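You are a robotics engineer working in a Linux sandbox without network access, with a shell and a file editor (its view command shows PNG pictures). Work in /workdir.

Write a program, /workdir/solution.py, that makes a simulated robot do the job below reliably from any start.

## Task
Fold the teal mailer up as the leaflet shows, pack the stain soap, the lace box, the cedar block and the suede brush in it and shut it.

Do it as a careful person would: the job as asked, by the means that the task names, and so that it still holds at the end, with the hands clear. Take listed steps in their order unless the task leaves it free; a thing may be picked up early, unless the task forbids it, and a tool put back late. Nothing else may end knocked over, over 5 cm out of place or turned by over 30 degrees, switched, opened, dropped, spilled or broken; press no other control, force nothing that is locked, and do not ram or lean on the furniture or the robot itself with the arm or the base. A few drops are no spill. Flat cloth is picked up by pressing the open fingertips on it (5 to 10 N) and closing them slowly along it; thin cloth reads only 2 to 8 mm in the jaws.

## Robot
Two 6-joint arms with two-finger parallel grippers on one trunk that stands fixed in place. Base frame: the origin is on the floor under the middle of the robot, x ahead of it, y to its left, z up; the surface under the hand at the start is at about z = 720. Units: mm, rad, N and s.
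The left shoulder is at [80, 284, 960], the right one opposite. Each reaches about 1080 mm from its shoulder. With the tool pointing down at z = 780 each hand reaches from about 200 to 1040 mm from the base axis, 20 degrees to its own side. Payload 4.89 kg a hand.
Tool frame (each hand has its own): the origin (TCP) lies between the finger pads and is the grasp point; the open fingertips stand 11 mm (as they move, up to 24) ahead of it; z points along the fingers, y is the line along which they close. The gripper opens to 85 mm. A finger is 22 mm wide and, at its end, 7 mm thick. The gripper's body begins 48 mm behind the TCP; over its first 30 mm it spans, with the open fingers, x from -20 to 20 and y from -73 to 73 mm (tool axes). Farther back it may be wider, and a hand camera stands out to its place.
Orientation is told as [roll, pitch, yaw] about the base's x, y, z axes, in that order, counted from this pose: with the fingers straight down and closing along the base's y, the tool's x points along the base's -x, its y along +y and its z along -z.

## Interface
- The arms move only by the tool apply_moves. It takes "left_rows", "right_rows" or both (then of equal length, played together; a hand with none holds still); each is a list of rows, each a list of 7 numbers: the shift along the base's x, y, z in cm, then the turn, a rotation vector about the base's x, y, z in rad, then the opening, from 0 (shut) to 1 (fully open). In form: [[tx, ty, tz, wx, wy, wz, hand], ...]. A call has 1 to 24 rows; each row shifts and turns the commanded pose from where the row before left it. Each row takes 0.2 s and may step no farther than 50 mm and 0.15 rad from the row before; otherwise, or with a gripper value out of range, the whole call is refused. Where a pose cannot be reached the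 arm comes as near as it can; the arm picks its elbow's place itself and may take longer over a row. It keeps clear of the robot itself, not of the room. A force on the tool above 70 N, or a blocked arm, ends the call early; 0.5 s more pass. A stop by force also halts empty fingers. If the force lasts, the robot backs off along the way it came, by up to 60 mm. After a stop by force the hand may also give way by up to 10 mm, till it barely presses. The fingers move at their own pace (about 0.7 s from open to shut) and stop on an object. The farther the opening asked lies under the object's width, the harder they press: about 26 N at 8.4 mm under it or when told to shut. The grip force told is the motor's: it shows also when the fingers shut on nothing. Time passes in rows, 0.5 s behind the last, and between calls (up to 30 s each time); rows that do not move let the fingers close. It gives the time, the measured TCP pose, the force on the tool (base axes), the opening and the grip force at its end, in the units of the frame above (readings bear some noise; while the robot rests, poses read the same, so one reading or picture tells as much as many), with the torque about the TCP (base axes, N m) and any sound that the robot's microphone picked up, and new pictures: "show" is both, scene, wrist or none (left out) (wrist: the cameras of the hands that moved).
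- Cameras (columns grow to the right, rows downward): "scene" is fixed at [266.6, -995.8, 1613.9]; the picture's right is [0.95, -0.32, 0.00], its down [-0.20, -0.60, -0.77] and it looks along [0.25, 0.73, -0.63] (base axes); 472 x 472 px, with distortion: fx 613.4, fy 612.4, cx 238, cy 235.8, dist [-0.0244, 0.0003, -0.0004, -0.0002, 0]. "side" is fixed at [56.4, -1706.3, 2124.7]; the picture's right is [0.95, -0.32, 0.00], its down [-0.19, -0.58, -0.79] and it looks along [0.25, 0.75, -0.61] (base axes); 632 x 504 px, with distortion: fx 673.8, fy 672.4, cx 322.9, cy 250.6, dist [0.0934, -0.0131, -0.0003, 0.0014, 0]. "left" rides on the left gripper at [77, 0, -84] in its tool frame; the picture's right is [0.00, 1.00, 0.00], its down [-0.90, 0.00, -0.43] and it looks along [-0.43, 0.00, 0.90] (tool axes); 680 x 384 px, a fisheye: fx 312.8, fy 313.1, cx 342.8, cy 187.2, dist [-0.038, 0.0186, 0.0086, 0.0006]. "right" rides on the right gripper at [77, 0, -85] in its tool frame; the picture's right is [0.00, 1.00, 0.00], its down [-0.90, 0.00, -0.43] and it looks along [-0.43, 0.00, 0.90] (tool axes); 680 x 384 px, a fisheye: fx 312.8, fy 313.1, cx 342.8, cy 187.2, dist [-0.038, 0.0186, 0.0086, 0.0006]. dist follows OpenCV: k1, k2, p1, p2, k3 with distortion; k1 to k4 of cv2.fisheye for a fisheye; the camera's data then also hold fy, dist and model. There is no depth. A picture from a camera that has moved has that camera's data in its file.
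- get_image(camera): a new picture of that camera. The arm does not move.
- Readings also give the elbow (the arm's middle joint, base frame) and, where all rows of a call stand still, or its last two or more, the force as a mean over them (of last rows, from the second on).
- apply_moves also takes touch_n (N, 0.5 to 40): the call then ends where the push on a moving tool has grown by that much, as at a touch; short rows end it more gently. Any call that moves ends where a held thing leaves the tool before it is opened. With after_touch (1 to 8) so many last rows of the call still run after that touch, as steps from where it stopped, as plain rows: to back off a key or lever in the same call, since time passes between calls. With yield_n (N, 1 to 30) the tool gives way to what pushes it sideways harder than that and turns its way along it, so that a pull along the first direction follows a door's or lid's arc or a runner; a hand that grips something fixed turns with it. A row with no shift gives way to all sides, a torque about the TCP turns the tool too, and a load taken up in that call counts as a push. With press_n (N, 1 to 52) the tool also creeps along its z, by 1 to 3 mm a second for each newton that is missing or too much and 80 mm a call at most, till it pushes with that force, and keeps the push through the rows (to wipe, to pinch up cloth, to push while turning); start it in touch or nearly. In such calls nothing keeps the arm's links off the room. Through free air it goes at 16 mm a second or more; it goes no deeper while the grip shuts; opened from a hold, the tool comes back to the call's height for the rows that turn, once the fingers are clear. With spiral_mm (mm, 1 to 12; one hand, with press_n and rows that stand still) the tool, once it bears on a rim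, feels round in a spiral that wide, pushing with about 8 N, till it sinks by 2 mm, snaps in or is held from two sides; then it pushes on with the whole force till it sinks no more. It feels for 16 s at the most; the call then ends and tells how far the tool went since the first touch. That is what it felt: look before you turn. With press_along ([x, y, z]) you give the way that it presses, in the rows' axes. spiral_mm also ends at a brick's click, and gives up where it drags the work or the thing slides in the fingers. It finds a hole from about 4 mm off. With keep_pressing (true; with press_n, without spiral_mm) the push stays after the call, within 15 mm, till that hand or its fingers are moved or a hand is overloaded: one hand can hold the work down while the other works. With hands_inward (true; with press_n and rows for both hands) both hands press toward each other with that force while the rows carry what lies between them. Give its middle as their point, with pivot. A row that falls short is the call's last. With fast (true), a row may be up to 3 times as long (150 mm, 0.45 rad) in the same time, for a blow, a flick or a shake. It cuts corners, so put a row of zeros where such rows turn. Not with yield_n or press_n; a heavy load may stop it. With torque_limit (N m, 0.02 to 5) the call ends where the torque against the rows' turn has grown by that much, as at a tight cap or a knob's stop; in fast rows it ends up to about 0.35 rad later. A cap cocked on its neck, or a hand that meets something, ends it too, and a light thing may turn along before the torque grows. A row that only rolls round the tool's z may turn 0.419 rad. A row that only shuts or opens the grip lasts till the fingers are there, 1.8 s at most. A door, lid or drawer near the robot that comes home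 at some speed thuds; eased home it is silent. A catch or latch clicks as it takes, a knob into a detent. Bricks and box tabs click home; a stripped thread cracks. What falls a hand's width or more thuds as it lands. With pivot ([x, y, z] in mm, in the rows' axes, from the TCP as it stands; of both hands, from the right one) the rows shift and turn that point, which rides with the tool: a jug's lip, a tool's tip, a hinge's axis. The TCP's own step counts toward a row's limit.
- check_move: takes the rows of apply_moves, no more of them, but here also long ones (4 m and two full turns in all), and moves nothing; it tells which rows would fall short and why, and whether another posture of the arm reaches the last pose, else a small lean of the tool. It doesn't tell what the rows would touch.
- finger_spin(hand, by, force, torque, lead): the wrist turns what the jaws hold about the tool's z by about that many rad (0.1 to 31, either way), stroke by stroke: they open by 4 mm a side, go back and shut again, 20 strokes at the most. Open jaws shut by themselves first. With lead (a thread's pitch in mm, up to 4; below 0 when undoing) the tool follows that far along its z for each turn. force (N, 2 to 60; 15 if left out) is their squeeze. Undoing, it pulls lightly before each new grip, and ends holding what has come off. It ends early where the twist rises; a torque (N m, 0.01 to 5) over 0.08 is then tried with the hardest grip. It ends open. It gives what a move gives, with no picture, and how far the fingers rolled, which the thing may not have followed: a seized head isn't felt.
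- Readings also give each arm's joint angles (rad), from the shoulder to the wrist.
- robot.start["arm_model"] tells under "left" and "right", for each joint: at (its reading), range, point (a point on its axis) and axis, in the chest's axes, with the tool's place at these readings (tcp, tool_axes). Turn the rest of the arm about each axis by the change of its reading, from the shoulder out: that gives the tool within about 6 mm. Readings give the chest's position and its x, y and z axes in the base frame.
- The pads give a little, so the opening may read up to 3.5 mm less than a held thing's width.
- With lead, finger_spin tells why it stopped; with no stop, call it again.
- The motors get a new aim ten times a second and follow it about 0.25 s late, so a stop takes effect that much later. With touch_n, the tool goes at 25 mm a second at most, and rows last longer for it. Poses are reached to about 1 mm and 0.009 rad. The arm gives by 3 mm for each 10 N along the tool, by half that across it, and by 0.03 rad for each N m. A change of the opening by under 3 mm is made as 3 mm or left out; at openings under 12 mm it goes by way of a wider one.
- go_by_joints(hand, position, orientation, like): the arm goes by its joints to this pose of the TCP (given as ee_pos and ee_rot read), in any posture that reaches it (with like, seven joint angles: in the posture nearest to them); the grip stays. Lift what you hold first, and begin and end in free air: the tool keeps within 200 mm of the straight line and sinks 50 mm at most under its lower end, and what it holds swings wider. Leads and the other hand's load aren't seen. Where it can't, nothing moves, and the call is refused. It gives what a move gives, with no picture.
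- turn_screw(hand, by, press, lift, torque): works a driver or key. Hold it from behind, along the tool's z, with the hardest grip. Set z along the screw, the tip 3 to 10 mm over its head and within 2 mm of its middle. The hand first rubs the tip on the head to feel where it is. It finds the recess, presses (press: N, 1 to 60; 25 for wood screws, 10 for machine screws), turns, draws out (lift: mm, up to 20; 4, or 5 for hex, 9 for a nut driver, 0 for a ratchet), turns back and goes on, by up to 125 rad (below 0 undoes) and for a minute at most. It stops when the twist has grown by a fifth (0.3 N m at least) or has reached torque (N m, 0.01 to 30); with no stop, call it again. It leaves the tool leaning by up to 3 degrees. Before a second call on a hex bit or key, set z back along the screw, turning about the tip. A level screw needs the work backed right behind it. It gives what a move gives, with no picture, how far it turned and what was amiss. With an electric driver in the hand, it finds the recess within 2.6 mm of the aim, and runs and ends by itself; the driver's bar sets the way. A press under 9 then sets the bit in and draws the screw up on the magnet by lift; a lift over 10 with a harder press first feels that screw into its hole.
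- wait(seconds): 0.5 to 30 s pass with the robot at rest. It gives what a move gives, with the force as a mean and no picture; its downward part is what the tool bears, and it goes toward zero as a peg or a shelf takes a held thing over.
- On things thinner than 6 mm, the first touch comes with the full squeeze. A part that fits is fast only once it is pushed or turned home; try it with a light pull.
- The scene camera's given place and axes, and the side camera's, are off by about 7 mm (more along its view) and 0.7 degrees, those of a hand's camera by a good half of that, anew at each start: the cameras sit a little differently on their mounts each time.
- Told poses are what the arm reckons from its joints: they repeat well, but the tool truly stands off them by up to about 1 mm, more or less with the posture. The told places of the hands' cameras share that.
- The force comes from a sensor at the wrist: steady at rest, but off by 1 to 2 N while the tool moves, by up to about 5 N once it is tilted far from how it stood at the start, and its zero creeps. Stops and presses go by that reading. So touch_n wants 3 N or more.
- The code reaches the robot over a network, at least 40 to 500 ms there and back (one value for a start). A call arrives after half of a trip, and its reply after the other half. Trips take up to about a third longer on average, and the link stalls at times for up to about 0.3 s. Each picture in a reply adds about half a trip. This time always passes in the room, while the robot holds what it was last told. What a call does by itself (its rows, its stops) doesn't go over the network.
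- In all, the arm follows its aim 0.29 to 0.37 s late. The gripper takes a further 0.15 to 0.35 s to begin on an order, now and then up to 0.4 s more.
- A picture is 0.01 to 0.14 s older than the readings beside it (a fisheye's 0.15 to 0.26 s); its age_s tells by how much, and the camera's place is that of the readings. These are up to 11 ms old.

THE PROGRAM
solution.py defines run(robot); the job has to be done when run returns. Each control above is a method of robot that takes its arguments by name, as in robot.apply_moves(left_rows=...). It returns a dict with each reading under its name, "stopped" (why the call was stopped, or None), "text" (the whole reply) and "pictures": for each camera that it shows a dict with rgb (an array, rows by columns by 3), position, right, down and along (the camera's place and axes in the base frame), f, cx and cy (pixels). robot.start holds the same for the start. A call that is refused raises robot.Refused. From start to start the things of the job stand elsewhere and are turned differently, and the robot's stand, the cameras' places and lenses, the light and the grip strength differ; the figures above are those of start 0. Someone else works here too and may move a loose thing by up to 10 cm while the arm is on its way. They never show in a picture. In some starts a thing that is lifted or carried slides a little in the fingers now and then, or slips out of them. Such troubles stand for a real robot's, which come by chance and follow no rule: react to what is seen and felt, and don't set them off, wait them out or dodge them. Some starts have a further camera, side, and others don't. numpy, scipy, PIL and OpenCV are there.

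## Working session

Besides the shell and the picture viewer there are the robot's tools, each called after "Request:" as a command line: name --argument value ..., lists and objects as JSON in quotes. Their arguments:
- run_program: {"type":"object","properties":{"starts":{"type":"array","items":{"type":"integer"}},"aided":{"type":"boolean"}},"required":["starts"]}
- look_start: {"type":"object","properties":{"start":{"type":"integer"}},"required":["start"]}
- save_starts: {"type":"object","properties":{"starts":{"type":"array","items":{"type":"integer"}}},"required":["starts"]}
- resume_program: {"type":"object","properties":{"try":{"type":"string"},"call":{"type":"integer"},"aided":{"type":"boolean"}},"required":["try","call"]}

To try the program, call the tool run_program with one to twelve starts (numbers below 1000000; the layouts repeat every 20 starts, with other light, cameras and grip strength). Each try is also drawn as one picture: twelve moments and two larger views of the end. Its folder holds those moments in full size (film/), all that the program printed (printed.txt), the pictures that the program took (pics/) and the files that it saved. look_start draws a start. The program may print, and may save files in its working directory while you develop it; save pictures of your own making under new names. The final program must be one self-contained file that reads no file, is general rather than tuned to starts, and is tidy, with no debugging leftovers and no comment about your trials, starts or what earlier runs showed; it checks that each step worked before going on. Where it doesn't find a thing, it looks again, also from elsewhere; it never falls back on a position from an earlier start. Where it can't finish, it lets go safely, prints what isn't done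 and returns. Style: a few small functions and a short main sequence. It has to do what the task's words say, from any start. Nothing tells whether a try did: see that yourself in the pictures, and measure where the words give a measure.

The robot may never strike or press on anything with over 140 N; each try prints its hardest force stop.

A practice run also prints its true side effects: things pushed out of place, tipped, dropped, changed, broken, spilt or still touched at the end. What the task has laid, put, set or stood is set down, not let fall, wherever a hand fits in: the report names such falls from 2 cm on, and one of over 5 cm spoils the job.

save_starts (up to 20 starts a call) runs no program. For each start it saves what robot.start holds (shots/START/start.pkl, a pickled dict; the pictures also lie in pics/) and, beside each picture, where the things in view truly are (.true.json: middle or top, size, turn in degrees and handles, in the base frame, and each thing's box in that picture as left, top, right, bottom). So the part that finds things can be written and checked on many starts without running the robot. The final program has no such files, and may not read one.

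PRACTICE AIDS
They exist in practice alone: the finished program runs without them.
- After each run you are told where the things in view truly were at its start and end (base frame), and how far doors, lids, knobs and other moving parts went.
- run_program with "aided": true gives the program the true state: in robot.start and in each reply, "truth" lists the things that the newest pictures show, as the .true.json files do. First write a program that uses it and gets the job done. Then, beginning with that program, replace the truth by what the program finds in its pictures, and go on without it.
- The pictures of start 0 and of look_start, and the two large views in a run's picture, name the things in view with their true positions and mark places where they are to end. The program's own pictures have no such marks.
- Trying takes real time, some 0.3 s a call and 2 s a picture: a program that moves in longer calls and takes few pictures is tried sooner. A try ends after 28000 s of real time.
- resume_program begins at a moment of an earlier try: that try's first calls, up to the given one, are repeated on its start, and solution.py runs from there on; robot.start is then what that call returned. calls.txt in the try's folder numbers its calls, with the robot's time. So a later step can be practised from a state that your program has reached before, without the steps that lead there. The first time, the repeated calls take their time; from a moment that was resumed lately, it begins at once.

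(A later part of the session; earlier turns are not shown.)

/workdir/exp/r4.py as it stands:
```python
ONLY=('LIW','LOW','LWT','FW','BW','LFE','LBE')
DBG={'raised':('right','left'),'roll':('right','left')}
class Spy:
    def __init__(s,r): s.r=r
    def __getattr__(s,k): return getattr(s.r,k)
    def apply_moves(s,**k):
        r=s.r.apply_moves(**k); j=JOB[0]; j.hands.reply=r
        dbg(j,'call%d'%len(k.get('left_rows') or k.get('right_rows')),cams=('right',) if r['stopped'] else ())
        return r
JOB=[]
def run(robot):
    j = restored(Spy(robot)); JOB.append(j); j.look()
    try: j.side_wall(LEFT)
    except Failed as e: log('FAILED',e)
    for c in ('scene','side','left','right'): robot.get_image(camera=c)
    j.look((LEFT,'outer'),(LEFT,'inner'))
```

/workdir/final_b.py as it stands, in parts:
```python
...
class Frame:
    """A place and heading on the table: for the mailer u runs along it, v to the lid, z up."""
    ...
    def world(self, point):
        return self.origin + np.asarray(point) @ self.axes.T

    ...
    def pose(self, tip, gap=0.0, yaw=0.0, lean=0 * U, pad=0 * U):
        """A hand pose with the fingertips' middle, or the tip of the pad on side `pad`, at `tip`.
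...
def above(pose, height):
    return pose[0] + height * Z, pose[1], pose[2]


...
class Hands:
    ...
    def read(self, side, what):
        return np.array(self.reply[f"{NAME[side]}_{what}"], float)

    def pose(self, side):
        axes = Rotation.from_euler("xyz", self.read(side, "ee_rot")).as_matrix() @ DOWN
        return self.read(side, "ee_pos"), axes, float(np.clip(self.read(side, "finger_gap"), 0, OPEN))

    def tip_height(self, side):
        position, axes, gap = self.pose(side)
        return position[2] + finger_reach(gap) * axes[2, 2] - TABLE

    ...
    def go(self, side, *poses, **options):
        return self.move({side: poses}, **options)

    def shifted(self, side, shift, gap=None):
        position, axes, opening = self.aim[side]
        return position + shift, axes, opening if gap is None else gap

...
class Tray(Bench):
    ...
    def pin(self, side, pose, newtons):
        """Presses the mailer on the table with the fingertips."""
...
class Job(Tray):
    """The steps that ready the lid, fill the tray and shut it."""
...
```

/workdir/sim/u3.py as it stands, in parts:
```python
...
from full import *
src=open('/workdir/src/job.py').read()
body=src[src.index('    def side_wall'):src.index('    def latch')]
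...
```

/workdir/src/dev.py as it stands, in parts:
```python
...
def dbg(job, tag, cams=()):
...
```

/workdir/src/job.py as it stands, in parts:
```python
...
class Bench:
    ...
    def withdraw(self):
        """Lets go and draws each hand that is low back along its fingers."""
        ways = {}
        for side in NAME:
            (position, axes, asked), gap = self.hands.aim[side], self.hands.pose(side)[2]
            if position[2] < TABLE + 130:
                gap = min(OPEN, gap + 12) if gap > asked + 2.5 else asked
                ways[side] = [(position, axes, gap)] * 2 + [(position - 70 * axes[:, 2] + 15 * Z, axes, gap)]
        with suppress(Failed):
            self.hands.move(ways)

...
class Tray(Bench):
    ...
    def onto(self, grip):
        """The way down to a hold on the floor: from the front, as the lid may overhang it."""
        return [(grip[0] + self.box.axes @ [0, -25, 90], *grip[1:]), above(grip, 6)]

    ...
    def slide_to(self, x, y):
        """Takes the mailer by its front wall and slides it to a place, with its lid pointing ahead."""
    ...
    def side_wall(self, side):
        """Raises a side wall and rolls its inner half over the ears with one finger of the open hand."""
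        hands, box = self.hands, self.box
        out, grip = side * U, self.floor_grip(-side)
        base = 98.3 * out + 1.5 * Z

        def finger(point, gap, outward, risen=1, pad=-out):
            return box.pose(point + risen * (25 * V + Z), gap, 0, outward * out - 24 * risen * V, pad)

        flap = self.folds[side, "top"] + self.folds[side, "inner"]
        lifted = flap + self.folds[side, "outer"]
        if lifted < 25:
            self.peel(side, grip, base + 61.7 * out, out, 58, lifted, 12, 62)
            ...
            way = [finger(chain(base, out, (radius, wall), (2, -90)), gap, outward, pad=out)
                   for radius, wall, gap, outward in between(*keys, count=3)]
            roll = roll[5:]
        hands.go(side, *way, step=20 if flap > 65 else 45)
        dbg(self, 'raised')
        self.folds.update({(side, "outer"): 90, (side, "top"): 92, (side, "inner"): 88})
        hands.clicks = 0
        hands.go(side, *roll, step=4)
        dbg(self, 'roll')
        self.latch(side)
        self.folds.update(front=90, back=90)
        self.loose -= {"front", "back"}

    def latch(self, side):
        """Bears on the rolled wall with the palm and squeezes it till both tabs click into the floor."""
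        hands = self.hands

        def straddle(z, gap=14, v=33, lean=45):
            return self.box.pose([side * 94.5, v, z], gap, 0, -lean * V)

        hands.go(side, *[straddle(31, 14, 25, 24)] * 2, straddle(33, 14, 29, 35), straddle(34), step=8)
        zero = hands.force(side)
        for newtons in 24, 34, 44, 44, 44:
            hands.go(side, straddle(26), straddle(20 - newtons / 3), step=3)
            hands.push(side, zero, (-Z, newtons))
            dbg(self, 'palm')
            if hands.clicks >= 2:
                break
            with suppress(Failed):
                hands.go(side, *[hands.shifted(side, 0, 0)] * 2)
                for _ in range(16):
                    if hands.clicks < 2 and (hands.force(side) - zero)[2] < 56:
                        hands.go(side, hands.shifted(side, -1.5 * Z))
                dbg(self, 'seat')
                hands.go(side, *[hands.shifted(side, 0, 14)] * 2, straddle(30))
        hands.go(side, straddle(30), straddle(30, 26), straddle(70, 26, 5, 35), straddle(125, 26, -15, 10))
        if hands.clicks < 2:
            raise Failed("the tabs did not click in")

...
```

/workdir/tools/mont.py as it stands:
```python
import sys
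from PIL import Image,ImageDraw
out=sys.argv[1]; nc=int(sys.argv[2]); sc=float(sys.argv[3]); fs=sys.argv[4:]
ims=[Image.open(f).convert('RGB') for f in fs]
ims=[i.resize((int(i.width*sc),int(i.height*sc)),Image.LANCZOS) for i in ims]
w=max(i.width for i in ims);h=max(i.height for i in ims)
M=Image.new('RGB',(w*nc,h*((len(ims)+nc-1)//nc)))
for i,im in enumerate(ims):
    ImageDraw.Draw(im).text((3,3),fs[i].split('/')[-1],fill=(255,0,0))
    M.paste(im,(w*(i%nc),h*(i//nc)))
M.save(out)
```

Request:
resume_program --try "066_start301" --call 157 --aided true

```text
start 301: the program ran to its end; ended at 389 s after 40 calls; force stops 3, the hardest at 71 N; side effects: none; picture: runs/067_start301/film.png
truly, at the start (base frame, mm): teal mailer middle [377.0, -123.0, 721.0], turned -70.0 degrees; stain soap middle [516.0, 216.0, 738.0], turned 37.0 degrees; teal mailer inside top [381.0, -122.0, 723.0], turned -70.0 degrees; lace box middle [468.0, 272.0, 737.0], turned 31.0 degrees; cedar block middle [432.0, 338.0, 737.0], turned 37.0 degrees; suede brush middle [384.0, 394.0, 737.0], turned 31.0 degrees; teal mailer lid middle [546.0, -61.0, 721.0], turned to -0.0 degrees (shut 90.0, open 0.0); teal mailer right lid wing middle [585.0, -162.0, 721.0], turned to 0.0 degrees (shut 90.0, open 0.0); teal mailer back wall middle [463.0, -92.0, 721.0], turned to -0.0 degrees (shut 90.0, open 0.0); teal mailer right back ear middle [504.0, -207.0, 721.0], turned to 0.0 degrees (shut 90.0, open 0.0); goods board middle [450.0, 305.0, 724.0], turned 34.0 degrees; teal mailer tuck flap middle [626.0, -32.0, 721.0], turned to -0.0 degrees (shut 90.0, open 0.0); leaflet middle [809.0, -153.0, 853.0], turned -92.0 degrees; teal mailer left lid wing middle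 [510.0, 41.0, 721.0], turned to 0.0 degrees (shut 90.0, open 0.0); teal mailer right outer wall middle [422.0, -243.0, 721.0], turned to 0.0 degrees (shut 90.0, open 0.0); teal mailer left back ear middle [419.0, 22.0, 721.0], turned to 0.0 degrees (shut 90.0, open 0.0)
truly, at the end (base frame, mm): teal mailer middle [450.0, -173.0, 721.0], turned -82.0 degrees; stain soap middle [516.0, 216.0, 738.0], turned 37.0 degrees; teal mailer inside top [454.0, -173.0, 723.0], turned -82.0 degrees; lace box middle [468.0, 272.0, 737.0], turned 31.0 degrees; cedar block middle [432.0, 338.0, 737.0], turned 37.0 degrees; suede brush middle [384.0, 394.0, 737.0], turned 31.0 degrees; teal mailer left lid wing middle [509.0, -55.0, 840.0], turned to 1.1 degrees (shut 90.0, open 0.0); teal mailer right lid wing middle [541.0, -269.0, 840.0], turned to 1.1 degrees (shut 90.0, open 0.0); teal mailer tuck flap middle [521.0, -163.0, 922.0], turned to 22.3 degrees (shut 90.0, open 0.0); teal mailer left inner wall middle [433.0, -57.0, 792.0], turned to 68.3 degrees (shut 90.0, open 0.0); teal mailer left wall top middle [430.0, -38.0, 770.0], turned to 17.0 degrees (shut 90.0, open 0.0); teal mailer right front ear middle [420.0, -273.0, 756.0], turned to 91.5 degrees (shut 90.0, open 0.0); teal mailer lid middle [525.0, -162.0, 838.0], turned to 7.5 degrees (shut 90.0, open 0.0); teal mailer left front ear middle [392.0, -84.0, 756.0], turned to 86.7 degrees (shut 90.0, open 0.0); teal mailer left outer wall middle [433.0, -57.0, 744.0], turned to 50.4 degrees (shut 90.0, open 0.0); teal mailer right back ear middle [503.0, -262.0, 754.0], turned to 88.0 degrees (shut 90.0, open 0.0)
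truly, parts that move: teal mailer lid turns from 90 (shut) to 0 (open) degrees: -0 at the start, -0 to 20.6 on the way, 7.5 at the end; teal mailer right lid wing turns from 90 (shut) to 0 (open) degrees: 0 at the start, 0 to 1.1 on the way, 1.1 at the end; teal mailer back wall turns from 90 (shut) to 0 (open) degrees: -0 at the start, -0 to 138.4 on the way, 79 at the end; teal mailer right back ear turns from 90 (shut) to 0 (open) degrees: 0 at the start, -5.9 to 157 on the way, 88 at the end; teal mailer tuck flap turns from 90 (shut) to 0 (open) degrees: -0 at the start, -0 to 49.4 on the way, 22.3 at the end; teal mailer left lid wing turns from 90 (shut) to 0 (open) degrees: 0 at the start, 0 to 1.1 on the way, 1.1 at the end; teal mailer right outer wall turns from 90 (shut) to 0 (open) degrees: 0 at the start, 0 to 0.2 on the way, 0 at the end; teal mailer left back ear turns from 90 (shut) to 0 (open) degrees: 0 at the start, -5.9 to 156.1 on the way, 89.1 at the end
```

```bash
cd /workdir && W=210 ./lg 067 301; ls runs/067_start301/pics | grep png | tail -22 | tr '\n' ' '
```

```text
== 067_start301
 call1 t=329 |l [-177 -62 259] F[0 -1 1] g85 |r [163 -78 260] F[-1 0 1] g85 
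look#0 t=330 n=236 at [475 -157] -87 err [0.5 2.3] 0.5 moved [0 0]
 call17 t=336 |l [-235 0 3] F[0 0 0] g0 |r [30 -4 14] F[0 0 1] g20 
 call9 t=338 |l [-235 0 0] F[0 0 1] g0 |r [30 -4 13] F[0 0 1] g20 |box [0.5 2.3] 0.5 BW=81 FW=73
 call1 t=339 |l [-235 0 0] F[0 0 1] g0 |r [30 -3 13] F[0 0 1] g20 
 call7 t=341 |l [-235 0 0] F[0 0 1] g0 |r [30 -3 7] F[-1 -4 28] g20 
 call1 t=342 |l [-235 0 0] F[0 0 1] g0 |r [30 -3 7] F[-3 -4 37] g21 
 call6 t=344 |l [-225 -1 0] F[-3 -2 3] g0 |r [30 -3 7] F[-3 -3 36] g21 
 call1 t=345 |l [-224 -1 0] F[-8 0 3] g0 |r [30 -3 7] F[-2 -4 36] g21 
 call1 t=346 |l [-224 -1 0] F[-11 -2 4] g0 |r [30 -3 7] F[-2 -3 36] g21 
 pushed low -1.1 t=346 |l [-224 -1 0] F[-11 -2 4] g0 |r [30 -3 7] F[-2 -3 36] g21 
 call6 t=348 |l [-222 0 7] F[-14 0 1] g0 |r [30 -2 7] F[-2 -4 36] g21 
 call6 t=350 |l [-220 -1 16] F[-14 -1 2] g0 |r [30 -2 7] F[-1 -3 36] g21 9:13/2
 call6 t=352 |l [-217 -1 25] F[-14 -1 4] g0 |r [30 -2 7] F[-1 -3 36] g21 20:13/3
 call6 t=354 |l [-211 0 34] F[-14 -1 7] g0 |r [30 -2 7] F[-1 -3 36] g21 30:13/4
 call6 t=357 |l [-203 0 42] F[-12 -1 10] g0 |r [31 -2 7] F[-1 -3 36] g21 41:14/4
 call6 t=359 |l [-194 0 48] F[-10 -2 11] g0 |r [31 -2 7] F[-1 -3 36] g21 51:15/3
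 call4 t=360 |l [-238 -1 43] F[1 0 0] g0 |r [31 -2 7] F[-1 -3 36] g21 62:13/3
 peeled t=360 |l [-238 -1 43] F[1 0 0] g0 |r [31 -2 7] F[-1 -3 36] g21 
 call20 t=365 |l [-122 25 77] F[0 -2 2] g56 |r [31 -2 7] F[-1 -3 37] g21 
 raised t=365 |l [-122 25 77] F[0 -2 2] g56 |r [31 -2 7] F[-1 -3 37] g21 |box [1.5 2.2] 0.5 BW=81 FW=73 LBE=90 LFE=90 LIW=35 LOW=90 LWT=6
 call24 t=372 |l [-83 23 48] F[5 -4 23] g33 |r [31 -2 7] F[-1 -2 36] g20 
 call3 t=373 |l [-83 23 48] F[22 -5 28] g32 |r [31 -2 7] F[-2 -2 36] g20 
 roll t=373 |l [-83 23 48] F[22 -5 28] g32 |r [31 -2 7] F[-2 -2 36] g20 |box [1.5 2.2] 0.5 BW=81 FW=74 LBE=90 LFE=89 LIW=112 LOW=90 LWT=17
 call6 t=376 |l [-85 23 48] F[23 -19 30] g29 |r [30 -2 7] F[-4 -1 35] g20 
 call8 t=379 |l [-88 24 42] F[2 -1 2] g24 |r [30 -1 8] F[-2 -2 5] g20 |box [0.6 3.3] -0.5 BW=81 FW=77 LBE=90 LFE=90 LIW=114 LOW=90 LWT=35
 STOP t=379 stopped in row 8 (left hand): the force on the tool passed its limit at 71 N (the readings
 call4 t=381 |l [-88 24 42] F[1 -1 1] g23 |r [30 -1 7] F[-1 -3 41] g21 
FAILED stopped in row 8 (left hand): the force on the tool passed its limit at 71 N (the readings are from after the stop); the commanded pose is now the measured one
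 call4 t=384 |l [-90 -28 105] F[3 -1 0] g36 |r [62 -4 70] F[-1 0 1] g20 
 call10 t=387 |l [-176 -62 260] F[0 -1 1] g85 |r [163 -77 258] F[-1 0 1] g85 
look#1 t=388 n=197 at [448 -173] -82 err [0.3 2.2] -0.5 moved [12 -29] LOW=51/50 LWT=92/17 LIW=85/68
191_right.png 195_left.png 196_right.png 199_right.png 216_right.png 217_left.png 220_right.png 221_left.png 224_right.png 226_scene.png 227_side.png 228_left.png 229_right.png 233_left.png 234_right.png 
```

```bash
cd /workdir && for r in 054 055 056; do G='^  (raised|roll|palm|seat)|STOP' W=200 ./lg $r | grep -E '==|roll|STOP' | sed 's/|r \[3[0-9] .*|box/|box/' | grep -vE 'roll.*\|l \[-3[0-9] ' | cut -c1-130; done | head -70; P=runs/067_start301/pics; python3 tools/mont.py out/m.png 2 1 $P/216_right.png $P/217_left.png $P/220_right.png $P/221_left.png $P/224_right.png $P/228_left.png
```

```text
== 054_start70
== 055_start70
== 055_start82
 STOP t=32 stopped in row 1 (right hand): the force on the tool passed its limit at 70 N (the reading
 roll t=334 |l [-89 26 32] F[12 4 -2] g20 |r [30 -2 7] F[-1 -5 36] g21 
 roll t=414 |l [-29 -2 8] F[-4 -2 34] g22 |r [90 24 33] F[-10 2 1] g22 
== 055_start85
 roll t=386 |l [-87 25 35] F[16 2 4] g22 |r [30 -2 7] F[0 -6 40] g21 
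== 055_start87
 roll t=464 |l [-88 25 35] F[15 -1 4] g22 |r [30 -1 7] F[0 -5 39] g21 
== 055_start93
 roll t=344 |l [-90 24 36] F[8 -1 9] g22 |r [30 -2 7] F[0 -4 40] g21 
 roll t=425 |l [-29 -2 7] F[-2 -5 38] g21 |r [89 24 33] F[-11 2 -2] g21 
== 055_start96
 roll t=365 |l [-89 25 33] F[10 0 0] g21 |r [30 -1 6] F[-1 -4 38] g22 
== 056_start100
 roll t=410 |l [-89 25 37] F[8 1 8] g24 |r [30 -2 7] F[-2 -4 37] g21 
 STOP t=439 stopped in row 1 (left hand): the force on the tool passed its limit at 82 N (the readings
 roll t=495 |l [-29 -2 7] F[-2 -3 36] g20 |r [89 25 33] F[-12 4 -1] g20 
== 056_start101
 roll t=366 |l [-84 24 41] F[23 -2 15] g29 |r [30 -2 7] F[-1 -3 34] g22 
 STOP t=368 stopped in row 5 (right hand): the force on the tool passed its limit at 70 N (the reading
== 056_start103
 roll t=390 |l [-89 25 36] F[10 3 7] g23 |r [30 -2 7] F[2 -6 38] g22 
 STOP t=485 stopped in row 3 (left hand): the force on the tool passed its limit at 70 N (the readings
 roll t=488 |l [-29 -2 7] F[0 -5 36] g21 |r [90 24 33] F[-7 -1 0] g20 
== 056_start104
 roll t=366 |l [-91 24 33] F[5 -2 2] g20 |r [30 -1 7] F[-3 -5 41] g21 
 roll t=461 |l [-29 -1 7] F[-1 -5 40] g22 |r [91 25 32] F[-8 2 0] g19 
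== 056_start106
 roll t=400 |l [-89 25 34] F[13 0 3] g21 |r [31 -2 7] F[-1 -6 38] g22 
 roll t=512 |l [-29 -1 8] F[2 -4 39] g21 |r [91 24 32] F[-4 1 0] g20 
== 056_start108
 roll t=346 |l [-89 25 35] F[14 2 3] g21 |r [30 -2 7] F[0 -6 41] g21 
== 056_start109
 STOP t=41 stopped in row 1 (right hand): the force on the tool passed its limit at 70 N (the reading
 roll t=373 |l [-88 25 36] F[16 0 4] g23 |r [31 -2 7] F[1 -4 36] g20 
== 056_start110
 roll t=343 |l [-87 25 35] F[15 2 4] g24 |r [30 -2 7] F[0 -4 37] g21 
== 056_start111
 roll t=329 |l [-89 24 37] F[10 0 10] g26 |r [30 -2 7] F[-1 -5 39] g22 
== 056_start112
 roll t=360 |l [-88 25 34] F[14 1 2] g23 |r [30 -2 7] F[0 -5 39] g22 
 roll t=449 |l [-29 -1 7] F[-1 -3 36] g22 |r [91 25 33] F[-7 0 1] g20 
== 056_start114
 roll t=356 |l [-89 24 33] F[10 1 1] g20 |r [31 -2 7] F[1 -4 37] g21 
== 056_start115
 roll t=351 |l [-91 24 33] F[8 1 -1] g20 |r [30 -1 6] F[-2 -2 41] g22 
 roll t=435 |l [-29 -2 7] F[-4 -3 38] g23 |r [91 25 33] F[-9 3 1] g21 
```

View /workdir/out/m.png

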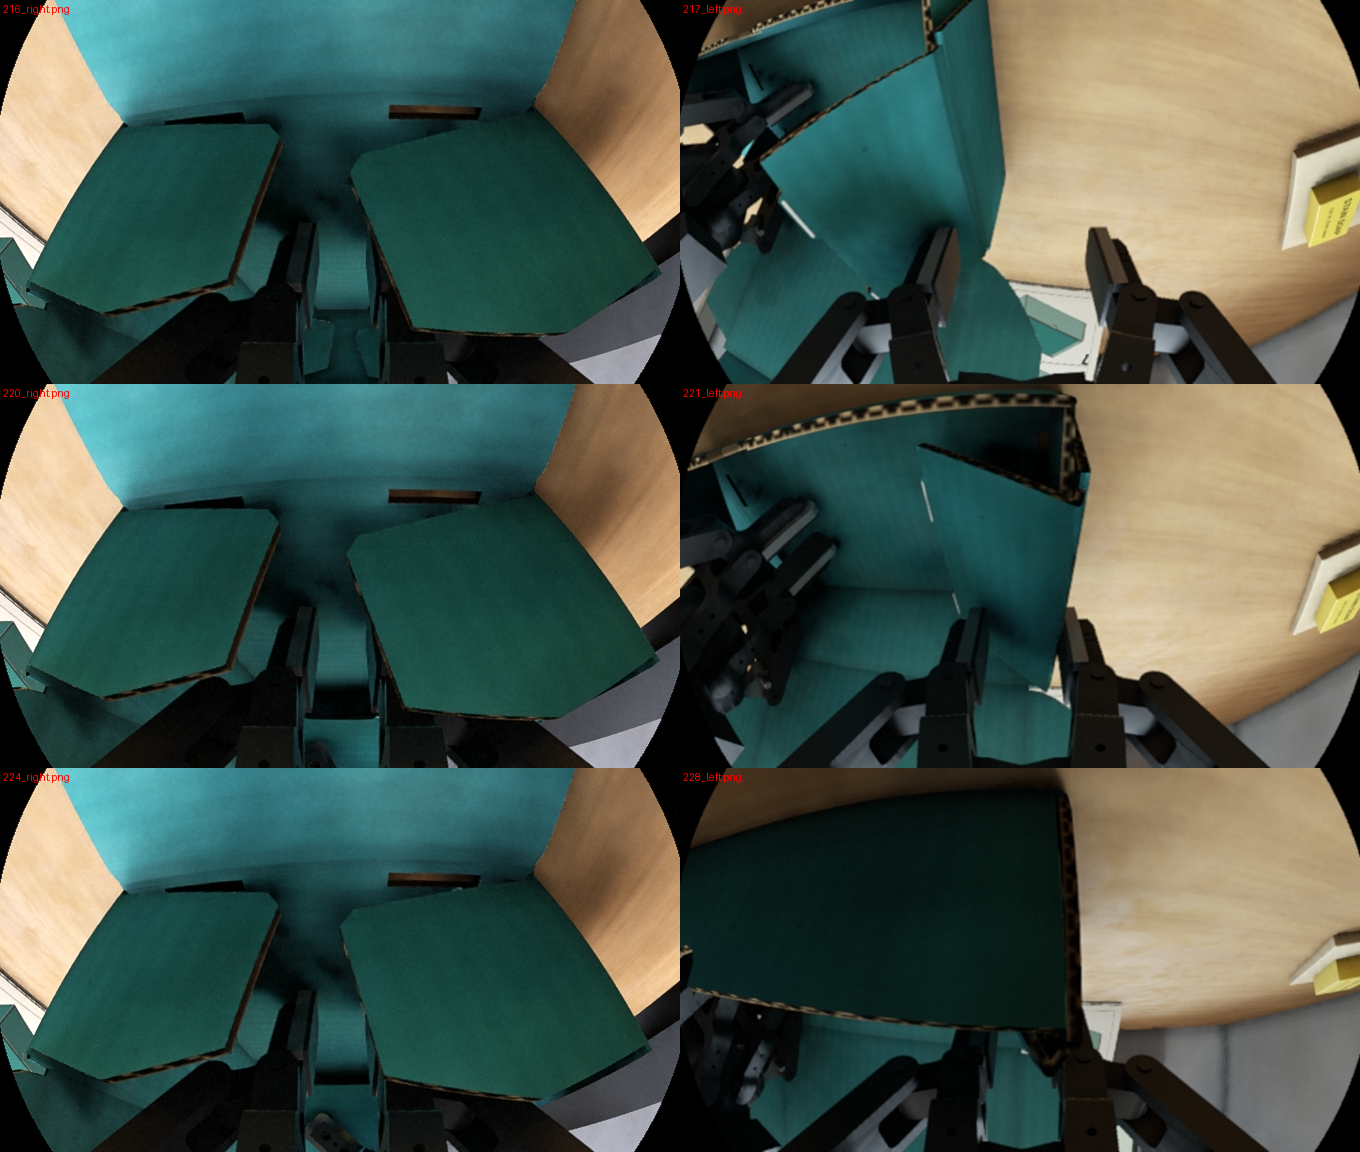

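```bash
cd /workdir && cat > exp/r5.py <<'E'
exec(open('/dev/null').read())
E
python3 - <<'E'
s=open('/workdir/exp/r4.py').read()
s+='''
_peel=Job.peel
def peel(self, side, *a):
    _peel(self, side, *a)
    hands=self.hands; other=-side
    def brace(gap, v=-61.5): return Frame(self.box.world(other*30*U + v*V), -90).pose(8*Z, gap, other*90, other*27*U)
    def brace(gap, v=-61.5): return self.box.pose([other*30, v, 8], gap, other*90, other*27*U)
    hands.go(other, hands.shifted(other, 80*Z), above(brace(50,-68), 80), above(brace(50,-68), 6), *[above(brace(6), 6)]*3)
    self.pin(other, brace(6), 30)
    dbg(self,'braced',cams=('right',))
Job.peel=peel
'''
open('/workdir/exp/r5.py','w').write(s)
E
./mk r5
```

```text
(no output)
```

Request:
resume_program --try "066_start301" --call 157 --aided true

```text
start 301: the program ran to its end; ended at 427 s after 66 calls; force stops 0; side effects: none; picture: runs/068_start301/film.png
truly, at the start (base frame, mm): teal mailer middle [377.0, -123.0, 721.0], turned -70.0 degrees; stain soap middle [516.0, 216.0, 738.0], turned 37.0 degrees; teal mailer inside top [381.0, -122.0, 723.0], turned -70.0 degrees; lace box middle [468.0, 272.0, 737.0], turned 31.0 degrees; cedar block middle [432.0, 338.0, 737.0], turned 37.0 degrees; suede brush middle [384.0, 394.0, 737.0], turned 31.0 degrees; teal mailer lid middle [546.0, -61.0, 721.0], turned to -0.0 degrees (shut 90.0, open 0.0); teal mailer right lid wing middle [585.0, -162.0, 721.0], turned to 0.0 degrees (shut 90.0, open 0.0); teal mailer back wall middle [463.0, -92.0, 721.0], turned to -0.0 degrees (shut 90.0, open 0.0); teal mailer right back ear middle [504.0, -207.0, 721.0], turned to 0.0 degrees (shut 90.0, open 0.0); goods board middle [450.0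, 305.0, 724.0], turned 34.0 degrees; teal mailer tuck flap middle [626.0, -32.0, 721.0], turned to -0.0 degrees (shut 90.0, open 0.0); leaflet middle [809.0, -153.0, 853.0], turned -92.0 degrees; teal mailer left lid wing middle [510.0, 41.0, 721.0], turned to 0.0 degrees (shut 90.0, open 0.0); teal mailer right outer wall middle [422.0, -243.0, 721.0], turned to 0.0 degrees (shut 90.0, open 0.0); teal mailer left back ear middle [419.0, 22.0, 721.0], turned to 0.0 degrees (shut 90.0, open 0.0)
truly, at the end (base frame, mm): teal mailer middle [474.0, -211.0, 721.0], turned -92.0 degrees; stain soap middle [516.0, 216.0, 738.0], turned 37.0 degrees; teal mailer inside top [478.0, -211.0, 723.0], turned -92.0 degrees; lace box middle [468.0, 272.0, 737.0], turned 31.0 degrees; cedar block middle [432.0, 338.0, 737.0], turned 37.0 degrees; suede brush middle [384.0, 394.0, 737.0], turned 31.0 degrees; teal mailer tuck flap middle [515.0, -213.0, 921.0], turned to 22.2 degrees (shut 90.0, open 0.0); teal mailer right lid wing middle [527.0, -322.0, 841.0], turned to 1.0 degrees (shut 90.0, open 0.0); teal mailer lid middle [532.0, -213.0, 839.0], turned to 6.7 degrees (shut 90.0, open 0.0); teal mailer left lid wing middle [536.0, -105.0, 841.0], turned to 1.0 degrees (shut 90.0, open 0.0); teal mailer right front ear middle [435.0, -304.0, 750.0], turned to 91.5 degrees (shut 90.0, open 0.0); teal mailer left wall top middle [477.0, -116.0, 780.0], turned to 89.5 degrees (shut 90.0, open 0.0); teal mailer right back ear middle [505.0, -308.0, 750.0], turned to 88.1 degrees (shut 90.0, open 0.0); teal mailer front wall middle [411.0, -208.0, 750.0], turned to 88.5 degrees (shut 90.0, open 0.0); teal mailer right outer wall middle [468.0, -338.0, 722.0], turned to 0.4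 degrees (shut 90.0, open 0.0); teal mailer right wall top middle [467.0, -371.0, 722.0], turned to -0.5 degrees (shut 90.0, open 0.0)
truly, parts that move: teal mailer lid turns from 90 (shut) to 0 (open) degrees: -0 at the start, -0 to 7.6 on the way, 6.7 at the end; teal mailer right lid wing turns from 90 (shut) to 0 (open) degrees: 0 at the start, 0 to 1.1 on the way, 1 at the end; teal mailer back wall turns from 90 (shut) to 0 (open) degrees: -0 at the start, -0 to 88 on the way, 88 at the end; teal mailer right back ear turns from 90 (shut) to 0 (open) degrees: 0 at the start, 0 to 88.2 on the way, 88.1 at the end; teal mailer tuck flap turns from 90 (shut) to 0 (open) degrees: -0 at the start, -0 to 22.3 on the way, 22.2 at the end; teal mailer left lid wing turns from 90 (shut) to 0 (open) degrees: 0 at the start, 0 to 1.1 on the way, 1 at the end; teal mailer right outer wall turns from 90 (shut) to 0 (open) degrees: 0 at the start, 0 to 0.4 on the way, 0.4 at the end; teal mailer left back ear turns from 90 (shut) to 0 (open) degrees: 0 at the start, 0 to 89.9 on the way, 89.9 at the end
```

```bash
cd /workdir && W=210 ./lg 068 301 | awk '/peeled/{f=1} f'
```

```text
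 peeled t=362 |l [-237 0 43] F[1 0 0] g0 |r [30 -2 7] F[-1 -3 37] g21 
 call14 t=366 |l [-237 0 43] F[0 -1 0] g0 |r [30 -62 14] F[-1 0 1] g3 
 call1 t=367 |l [-237 0 43] F[0 -1 0] g0 |r [30 -62 13] F[-1 0 2] g3 
 call6 t=369 |l [-237 0 43] F[0 -1 0] g0 |r [31 -61 8] F[0 -1 2] g6 |box [2.5 2.2] 0.5 BW=79 FW=85 LFE=89 LIW=23
 call4 t=372 |l [-237 0 43] F[0 -1 0] g0 |r [30 -59 7] F[1 -2 24] g3 
 call1 t=373 |l [-237 0 43] F[0 -1 0] g0 |r [30 -59 7] F[-1 -3 32] g3 
 braced t=373 |l [-237 0 43] F[0 -1 0] g0 |r [30 -59 7] F[-1 -3 32] g3 |box [2.5 2.2] 0.5 BW=79 FW=90 LFE=89 LIW=23
 call20 t=378 |l [-122 25 78] F[0 -1 2] g56 |r [31 -59 7] F[-1 -2 32] g3 
 raised t=378 |l [-122 25 78] F[0 -1 2] g56 |r [31 -59 7] F[-1 -2 32] g3 |box [2.5 2.2] 0.5 BW=79 FW=90 LBE=89 LFE=90 LIW=33 LOW=89 LWT=6
 call24 t=384 |l [-86 24 38] F[4 -1 3] g34 |r [31 -59 7] F[-1 -2 32] g3 
 call3 t=385 |l [-88 24 36] F[17 -1 5] g22 |r [30 -59 7] F[-1 -2 32] g3 
 roll t=385 |l [-88 24 36] F[17 -1 5] g22 |r [30 -59 7] F[-1 -2 32] g3 |box [1.5 2.3] 0.5 BW=80 FW=90 LBE=90 LFE=90 LIW=125 LOW=90 LWT=30
 call6 t=388 |l [-91 24 32] F[3 -1 0] g16 |r [30 -59 7] F[-1 0 2] g3 |box [0.5 2.3] 0.5 BW=81 FW=89 LBE=90 LFE=90 LIW=124 LOW=90 LWT=43
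 call3 t=390 |l [-91 24 32] F[1 0 0] g15 |r [30 -59 7] F[0 0 2] g3 |box [1.5 2.3] 0.5 BW=81 FW=89 LBE=90 LFE=90 LIW=126 LOW=90 LWT=46
 call3 t=394 |l [-92 24 33] F[5 -2 1] g16 |r [30 -59 7] F[-2 1 2] g3 |box [1.5 2.3] 0.5 BW=82 FW=89 LBE=90 LFE=90 LIW=122 LOW=90 LWT=46
 call3 t=395 |l [-92 24 32] F[3 0 -1] g14 |r [30 -59 7] F[-6 -1 29] g3 
 call5 t=397 |l [-94 32 34] F[8 -4 0] g13 |r [30 -59 7] F[-6 0 29] g3 
 call8 t=400 |l [-94 33 19] F[4 0 18] g12 |r [30 -59 7] F[-6 0 28] g3 
 call1 t=400 |l [-94 32 18] F[5 -1 22] g12 |r [30 -59 7] F[-6 0 28] g3 
 call1 t=402 |l [-94 32 18] F[4 0 23] g12 |r [30 -59 7] F[-6 0 29] g3 
 palm t=402 |l [-94 32 18] F[4 0 23] g12 |r [30 -59 7] F[-6 0 29] g3 
 call2 t=404 |l [-94 32 17] F[3 -3 23] g9 |r [30 -59 7] F[-8 1 26] g3 
 call1 t=405 |l [-94 32 17] F[2 -1 28] g9 |r [30 -59 7] F[-8 4 22] g3 
 call1 t=406 |l [-94 33 16] F[6 -3 25] g9 |r [30 -59 7] F[-6 -1 31] g3 
 call1 t=407 |l [-94 33 16] F[2 -7 31] g9 |r [30 -59 7] F[-3 -1 29] g3 
 call1 t=408 |l [-94 33 15] F[0 -3 34] g9 |r [30 -59 7] F[-4 0 27] g3 
 call1 t=409 |l [-94 33 15] F[0 -2 37] g10 |r [30 -59 7] F[-4 0 28] g3 CLICK
 NOTE t=409 heard: click, click
 seat t=409 |l [-94 33 15] F[0 -2 37] g10 |r [30 -59 7] F[-4 0 28] g3 CLICK
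 call3 t=411 |l [-95 33 29] F[3 -1 -1] g14 |r [30 -59 7] F[-5 0 28] g3 
 call8 t=414 |l [-94 32 16] F[4 -1 21] g14 |r [30 -59 7] F[-4 0 28] g3 
 call1 t=415 |l [-93 32 16] F[4 -3 26] g14 |r [30 -59 7] F[-5 1 28] g3 
 call1 t=416 |l [-93 32 15] F[4 -3 31] g14 |r [30 -59 7] F[-5 1 27] g3 
 call1 t=417 |l [-93 32 15] F[4 -2 34] g14 |r [30 -59 7] F[-5 1 27] g3 
 palm t=417 |l [-93 32 15] F[4 -2 34] g14 |r [30 -59 7] F[-5 1 27] g3 
 call8 t=420 |l [-96 -15 124] F[1 -1 -1] g26 |r [30 -59 7] F[-4 0 28] g3 
 call4 t=422 |l [-95 -15 123] F[1 0 -1] g26 |r [62 -62 74] F[0 0 -1] g3 
 call9 t=425 |l [-177 -62 259] F[1 -1 0] g85 |r [163 -77 260] F[-1 0 1] g85 
look#1 t=426 n=178 at [473 -210] -93 err [1.4 1.5] 0.6 moved [53 0] LOW=91/? LIW=88/?
```

```bash
cd /workdir && python3 - <<'E'
p='src/job.py'; s=open(p).read()
def rep(old,new):
    global s
    assert s.count(old)==1,old; s=s.replace(old,new)
rep('''        dbg(self, 'roll')
        self.latch(side)
''','''        dbg(self, 'roll')
        if hands.tip_height(side) > 39:
            self.free_ear(-side, grip)
            dbg(self, 'roll freed')
        self.latch(side)
''')
rep('''    def latch(self, side):
''','''    def free_ear(self, side, grip):
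        """Lets the pinning hand pinch the front wall upright: leaning out, it lifts its ear, which jams the roll."""
        def pinch(gap, v=-62):
            return self.box.pose([side * 30, v, 16], gap, side * 90, side * 27 * U)

        wide = pinch(50, -68)
        self.hands.go(side, above(grip, 80), above(wide, 70), wide, *[pinch(0)] * 6)
        self.hands.go(side, *[wide] * 4, above(wide, 70), *self.onto(grip))
        self.pin(side, grip, 38)

    def latch(self, side):
''')
open(p,'w').write(s)
E
./mk r4
```

```text
(no output)
```

Request:
resume_program --try "066_start301" --call 157 --aided true

```text
start 301: the program ran to its end; ended at 428 s after 65 calls; force stops 0; side effects: none; picture: runs/069_start301/film.png
truly, at the start (base frame, mm): teal mailer middle [377.0, -123.0, 721.0], turned -70.0 degrees; stain soap middle [516.0, 216.0, 738.0], turned 37.0 degrees; teal mailer inside top [381.0, -122.0, 723.0], turned -70.0 degrees; lace box middle [468.0, 272.0, 737.0], turned 31.0 degrees; cedar block middle [432.0, 338.0, 737.0], turned 37.0 degrees; suede brush middle [384.0, 394.0, 737.0], turned 31.0 degrees; teal mailer lid middle [546.0, -61.0, 721.0], turned to -0.0 degrees (shut 90.0, open 0.0); teal mailer right lid wing middle [585.0, -162.0, 721.0], turned to 0.0 degrees (shut 90.0, open 0.0); teal mailer back wall middle [463.0, -92.0, 721.0], turned to -0.0 degrees (shut 90.0, open 0.0); teal mailer right back ear middle [504.0, -207.0, 721.0], turned to 0.0 degrees (shut 90.0, open 0.0); goods board middle [450.0, 305.0, 724.0], turned 34.0 degrees; teal mailer tuck flap middle [626.0, -32.0, 721.0], turned to -0.0 degrees (shut 90.0, open 0.0); leaflet middle [809.0, -153.0, 853.0], turned -92.0 degrees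; teal mailer left lid wing middle [510.0, 41.0, 721.0], turned to 0.0 degrees (shut 90.0, open 0.0); teal mailer right outer wall middle [422.0, -243.0, 721.0], turned to 0.0 degrees (shut 90.0, open 0.0); teal mailer left back ear middle [419.0, 22.0, 721.0], turned to 0.0 degrees (shut 90.0, open 0.0)
truly, at the end (base frame, mm): teal mailer middle [482.0, -155.0, 721.0], turned -88.0 degrees; stain soap middle [516.0, 216.0, 738.0], turned 37.0 degrees; teal mailer inside top [486.0, -155.0, 723.0], turned -88.0 degrees; lace box middle [468.0, 272.0, 737.0], turned 31.0 degrees; cedar block middle [432.0, 338.0, 737.0], turned 37.0 degrees; suede brush middle [384.0, 394.0, 737.0], turned 31.0 degrees; teal mailer left lid wing middle [536.0, -45.0, 841.0], turned to 1.1 degrees (shut 90.0, open 0.0); teal mailer right lid wing middle [543.0, -261.0, 841.0], turned to 1.0 degrees (shut 90.0, open 0.0); teal mailer tuck flap middle [523.0, -154.0, 921.0], turned to 22.3 degrees (shut 90.0, open 0.0); teal mailer left wall top middle [479.0, -60.0, 780.0], turned to 89.7 degrees (shut 90.0, open 0.0); teal mailer right front ear middle [449.0, -250.0, 750.0], turned to 91.6 degrees (shut 90.0, open 0.0); teal mailer left outer wall middle [479.0, -56.0, 751.0], turned to 89.5 degrees (shut 90.0, open 0.0); teal mailer left inner wall middle [479.0, -64.0, 751.0], turned to 89.6 degrees (shut 90.0, open 0.0); teal mailer lid middle [540.0, -153.0, 839.0], turned to 7.3 degrees (shut 90.0, open 0.0); teal mailer right back ear middle [520.0, -250.0, 750.0], turned to 88.1 degrees (shut 90.0, open 0.0); teal mailer right wall top middle [487.0, -315.0, 722.0], turned to -0.0 degrees (shut 90.0, open 0.0)
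truly, parts that move: teal mailer lid turns from 90 (shut) to 0 (open) degrees: -0 at the start, -0 to 7.6 on the way, 7.3 at the end; teal mailer right lid wing turns from 90 (shut) to 0 (open) degrees: 0 at the start, 0 to 1.1 on the way, 1 at the end; teal mailer back wall turns from 90 (shut) to 0 (open) degrees: -0 at the start, -0 to 87.9 on the way, 87.9 at the end; teal mailer right back ear turns from 90 (shut) to 0 (open) degrees: 0 at the start, 0 to 88.2 on the way, 88.1 at the end; teal mailer tuck flap turns from 90 (shut) to 0 (open) degrees: -0 at the start, -0 to 22.3 on the way, 22.3 at the end; teal mailer left lid wing turns from 90 (shut) to 0 (open) degrees: 0 at the start, 0 to 1.1 on the way, 1.1 at the end; teal mailer right outer wall turns from 90 (shut) to 0 (open) degrees: 0 at the start, 0 to 0.2 on the way, 0.1 at the end; teal mailer left back ear turns from 90 (shut) to 0 (open) degrees: 0 at the start, 0 to 91 on the way, 90 at the end
```

```bash
cd /workdir && W=210 ./lg 069 301 | awk '/raised/{f=1} f'
```

```text
 raised t=365 |l [-122 25 78] F[0 -1 1] g56 |r [30 -2 7] F[-1 -3 37] g20 |box [0.5 2.3] 0.5 BW=81 FW=73 LBE=90 LFE=89 LIW=35 LOW=90 LWT=6
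 call24 t=371 |l [-82 24 48] F[9 -1 20] g34 |r [30 -2 7] F[-1 -2 36] g20 
 call3 t=374 |l [-84 24 47] F[23 -1 26] g32 |r [30 -2 7] F[-1 -2 36] g20 
 roll t=374 |l [-84 24 47] F[23 -1 26] g32 |r [30 -2 7] F[-1 -2 36] g20 |box [0.5 2.3] 0.5 BW=81 FW=74 LBE=90 LFE=89 LIW=113 LOW=90 LWT=16
 call17 t=379 |l [-91 26 45] F[3 2 25] g27 |r [30 -61 16] F[0 -2 1] g11 
 call15 t=383 |l [-93 25 42] F[-2 0 20] g24 |r [30 -4 14] F[0 0 1] g20 
 call1 t=384 |l [-94 26 41] F[-3 -1 19] g22 |r [30 -3 13] F[-1 0 1] g20 
 call7 t=387 |l [-94 26 37] F[-1 0 13] g21 |r [30 -3 7] F[-1 -4 31] g21 
 call1 t=389 |l [-94 24 33] F[2 0 2] g23 |r [30 -3 7] F[-1 -6 37] g21 
 roll freed t=389 |l [-94 24 33] F[2 0 2] g23 |r [30 -3 7] F[-1 -6 37] g21 |box [-4.4 3.5] -0.5 BW=81 FW=81 LBE=90 LFE=90 LIW=124 LOW=90 LWT=34
 call6 t=392 |l [-95 29 35] F[-1 -7 4] g16 |r [31 -3 7] F[2 -6 38] g12 
 call8 t=395 |l [-95 32 21] F[-4 -2 23] g16 |r [31 -2 6] F[1 -4 33] g22 
 call1 t=396 |l [-95 31 20] F[-4 -1 26] g16 |r [31 -2 6] F[1 -4 33] g22 
 call1 t=397 |l [-95 31 20] F[-7 -3 27] g16 |r [31 -2 6] F[1 -4 33] g22 
 palm t=397 |l [-95 31 20] F[-7 -3 27] g16 |r [31 -2 6] F[1 -4 33] g22 
 call2 t=399 |l [-99 31 20] F[-14 -3 28] g10 |r [31 -2 6] F[1 -4 33] g22 
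 call1 t=400 |l [-99 31 19] F[-14 -3 28] g10 |r [31 -2 6] F[1 -4 33] g22 
 call1 t=401 |l [-98 31 19] F[-14 -4 35] g10 |r [31 -2 6] F[2 -4 33] g22 
 call1 t=402 |l [-98 31 19] F[-14 -2 37] g10 |r [31 -2 6] F[2 -3 33] g22 
 call1 t=403 |l [-98 31 19] F[-15 -4 41] g10 |r [31 -2 6] F[2 -3 33] g22 
 call1 t=404 |l [-98 31 19] F[-17 -7 44] g10 |r [31 -2 6] F[3 -3 33] g22 
 call1 t=406 |l [-98 31 18] F[-17 -4 43] g10 |r [31 -2 6] F[2 -3 33] g22 
 call1 t=407 |l [-98 31 18] F[-18 -4 45] g10 |r [31 -2 6] F[2 -3 33] g22 
 call1 t=408 |l [-98 32 17] F[-18 -5 51] g10 |r [31 -2 6] F[2 -3 32] g22 
 call1 t=409 |l [-98 32 16] F[-15 0 47] g10 |r [31 -2 6] F[2 -3 33] g22 CLICK
 NOTE t=409 heard: click, click
 seat t=409 |l [-98 32 16] F[-15 0 47] g10 |r [31 -2 6] F[2 -3 33] g22 CLICK
 call3 t=410 |l [-96 31 27] F[-1 -1 -3] g14 |r [31 -2 7] F[3 -5 33] g22 
 call8 t=413 |l [-95 31 16] F[-3 -2 22] g14 |r [31 -2 7] F[3 -4 33] g22 
 call1 t=414 |l [-95 31 16] F[-4 -3 30] g14 |r [31 -2 7] F[3 -3 32] g22 
 call1 t=415 |l [-95 31 16] F[-4 -3 35] g14 |r [31 -2 7] F[3 -3 32] g22 
 call1 t=416 |l [-95 31 16] F[-8 -4 38] g14 |r [31 -2 7] F[3 -3 32] g22 
 palm t=416 |l [-95 31 16] F[-8 -4 38] g14 |r [31 -2 7] F[3 -3 32] g22 
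 call8 t=420 |l [-94 -16 124] F[1 -1 -1] g26 |r [31 -2 7] F[2 -4 34] g22 
 call4 t=422 |l [-94 -15 123] F[1 -1 0] g26 |r [62 -5 72] F[-1 0 1] g20 |box [-1.3 6.4] -0.5 FW=88 LIW=90 LOW=90 LWT=90
 call1 t=424 |l [-94 -15 123] F[1 -1 0] g26 |r [62 -4 73] F[-1 0 1] g20 
 call9 t=426 |l [-176 -62 260] F[1 0 0] g85 |r [163 -78 260] F[-1 0 0] g85 
look#1 t=427 n=176 at [480 -155] -88 err [0.2 1.6] 0.4 moved [-2 6] LOW=90/90 LIW=88/90
```

```bash
cd /workdir && cp src/job_v11.py src/job.py && python3 - <<'E'
p='src/job.py'; s=open(p).read()
def rep(old,new):
    global s
    assert s.count(old)==1,old; s=s.replace(old,new)
rep('''        dbg(self, 'roll')
        self.latch(side)
''','''        dbg(self, 'roll')
        if hands.tip_height(side) > 39:
            hands.go(side, *roll[:-5:-1], step=4)
            self.brace(-side)
            hands.go(side, *roll[-3:], step=4)
            dbg(self, 'roll braced')
        self.latch(side)
''')
rep('''    def latch(self, side):
''','''    def brace(self, side):
        """Pins the mailer with the front wall pinched upright: leaning out, it lifts its ear, which jams the roll."""
        def pinch(gap, v=-61):
            return self.box.pose([side * 30, v, 8], gap, side * 90, side * 27 * U)

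        self.hands.go(side, self.hands.shifted(side, 80 * Z), above(pinch(50, -68), 80), above(pinch(50, -68), 6),
                      *[above(pinch(0), 6)] * 3)
        self.pin(side, pinch(0), 30)

    def latch(self, side):
''')
rep("if gap > asked + 2.5 else asked","if gap > asked + 2.5 or asked == 0 else asked")
rep('''        """Raises a side wall and rolls its inner half over the ears with one finger of the open hand."""
''','''        """Raises a side wall and rolls its inner half over the ears with one finger of the open hand."""
        if self.box.origin[0] < 420:
            self.slide_to(470, self.box.origin[1])
''')
open(p,'w').write(s)
E
./mk r4
```

```text
(no output)
```

Request:
resume_program --try "066_start301" --call 157 --aided true

```text
start 301: the program ran to its end; ended at 430 s after 67 calls; force stops 0; side effects: none; picture: runs/070_start301/film.png
truly, at the start (base frame, mm): teal mailer middle [377.0, -123.0, 721.0], turned -70.0 degrees; stain soap middle [516.0, 216.0, 738.0], turned 37.0 degrees; teal mailer inside top [381.0, -122.0, 723.0], turned -70.0 degrees; lace box middle [468.0, 272.0, 737.0], turned 31.0 degrees; cedar block middle [432.0, 338.0, 737.0], turned 37.0 degrees; suede brush middle [384.0, 394.0, 737.0], turned 31.0 degrees; teal mailer lid middle [546.0, -61.0, 721.0], turned to -0.0 degrees (shut 90.0, open 0.0); teal mailer right lid wing middle [585.0, -162.0, 721.0], turned to 0.0 degrees (shut 90.0, open 0.0); teal mailer back wall middle [463.0, -92.0, 721.0], turned to -0.0 degrees (shut 90.0, open 0.0); teal mailer right back ear middle [504.0, -207.0, 721.0], turned to 0.0 degrees (shut 90.0, open 0.0); goods board middle [450.0, 305.0, 724.0], turned 34.0 degrees; teal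 mailer tuck flap middle [626.0, -32.0, 721.0], turned to -0.0 degrees (shut 90.0, open 0.0); leaflet middle [809.0, -153.0, 853.0], turned -92.0 degrees; teal mailer left lid wing middle [510.0, 41.0, 721.0], turned to 0.0 degrees (shut 90.0, open 0.0); teal mailer right outer wall middle [422.0, -243.0, 721.0], turned to 0.0 degrees (shut 90.0, open 0.0); teal mailer left back ear middle [419.0, 22.0, 721.0], turned to 0.0 degrees (shut 90.0, open 0.0)
truly, at the end (base frame, mm): teal mailer middle [476.0, -158.0, 721.0], turned -87.0 degrees; stain soap middle [516.0, 216.0, 738.0], turned 37.0 degrees; teal mailer inside top [480.0, -157.0, 723.0], turned -87.0 degrees; lace box middle [468.0, 272.0, 737.0], turned 31.0 degrees; cedar block middle [432.0, 338.0, 737.0], turned 37.0 degrees; suede brush middle [384.0, 394.0, 737.0], turned 31.0 degrees; teal mailer left lid wing middle [529.0, -47.0, 841.0], turned to 1.1 degrees (shut 90.0, open 0.0); teal mailer right lid wing middle [539.0, -263.0, 841.0], turned to 1.0 degrees (shut 90.0, open 0.0); teal mailer tuck flap middle [518.0, -156.0, 921.0], turned to 22.3 degrees (shut 90.0, open 0.0); teal mailer left wall top middle [472.0, -63.0, 780.0], turned to 89.2 degrees (shut 90.0, open 0.0); teal mailer right front ear middle [447.0, -253.0, 749.0], turned to 91.6 degrees (shut 90.0, open 0.0); teal mailer left outer wall middle [472.0, -59.0, 751.0], turned to 89.5 degrees (shut 90.0, open 0.0); teal mailer lid middle [535.0, -155.0, 839.0], turned to 7.0 degrees (shut 90.0, open 0.0); teal mailer left inner wall middle [472.0, -66.0, 751.0], turned to 90.1 degrees (shut 90.0, open 0.0); teal mailer right back ear middle [516.0, -252.0, 750.0], turned to 88.1 degrees (shut 90.0, open 0.0); teal mailer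 right wall top middle [484.0, -317.0, 722.0], turned to -0.0 degrees (shut 90.0, open 0.0)
truly, parts that move: teal mailer lid turns from 90 (shut) to 0 (open) degrees: -0 at the start, -0 to 7.6 on the way, 7 at the end; teal mailer right lid wing turns from 90 (shut) to 0 (open) degrees: 0 at the start, 0 to 1.1 on the way, 1 at the end; teal mailer back wall turns from 90 (shut) to 0 (open) degrees: -0 at the start, -0 to 87.9 on the way, 87.9 at the end; teal mailer right back ear turns from 90 (shut) to 0 (open) degrees: 0 at the start, 0 to 88.2 on the way, 88.1 at the end; teal mailer tuck flap turns from 90 (shut) to 0 (open) degrees: -0 at the start, -0 to 22.3 on the way, 22.3 at the end; teal mailer left lid wing turns from 90 (shut) to 0 (open) degrees: 0 at the start, 0 to 1.1 on the way, 1.1 at the end; teal mailer right outer wall turns from 90 (shut) to 0 (open) degrees: 0 at the start, 0 to 0 on the way, 0 at the end; teal mailer left back ear turns from 90 (shut) to 0 (open) degrees: 0 at the start, 0 to 90 on the way, 89.5 at the end
```

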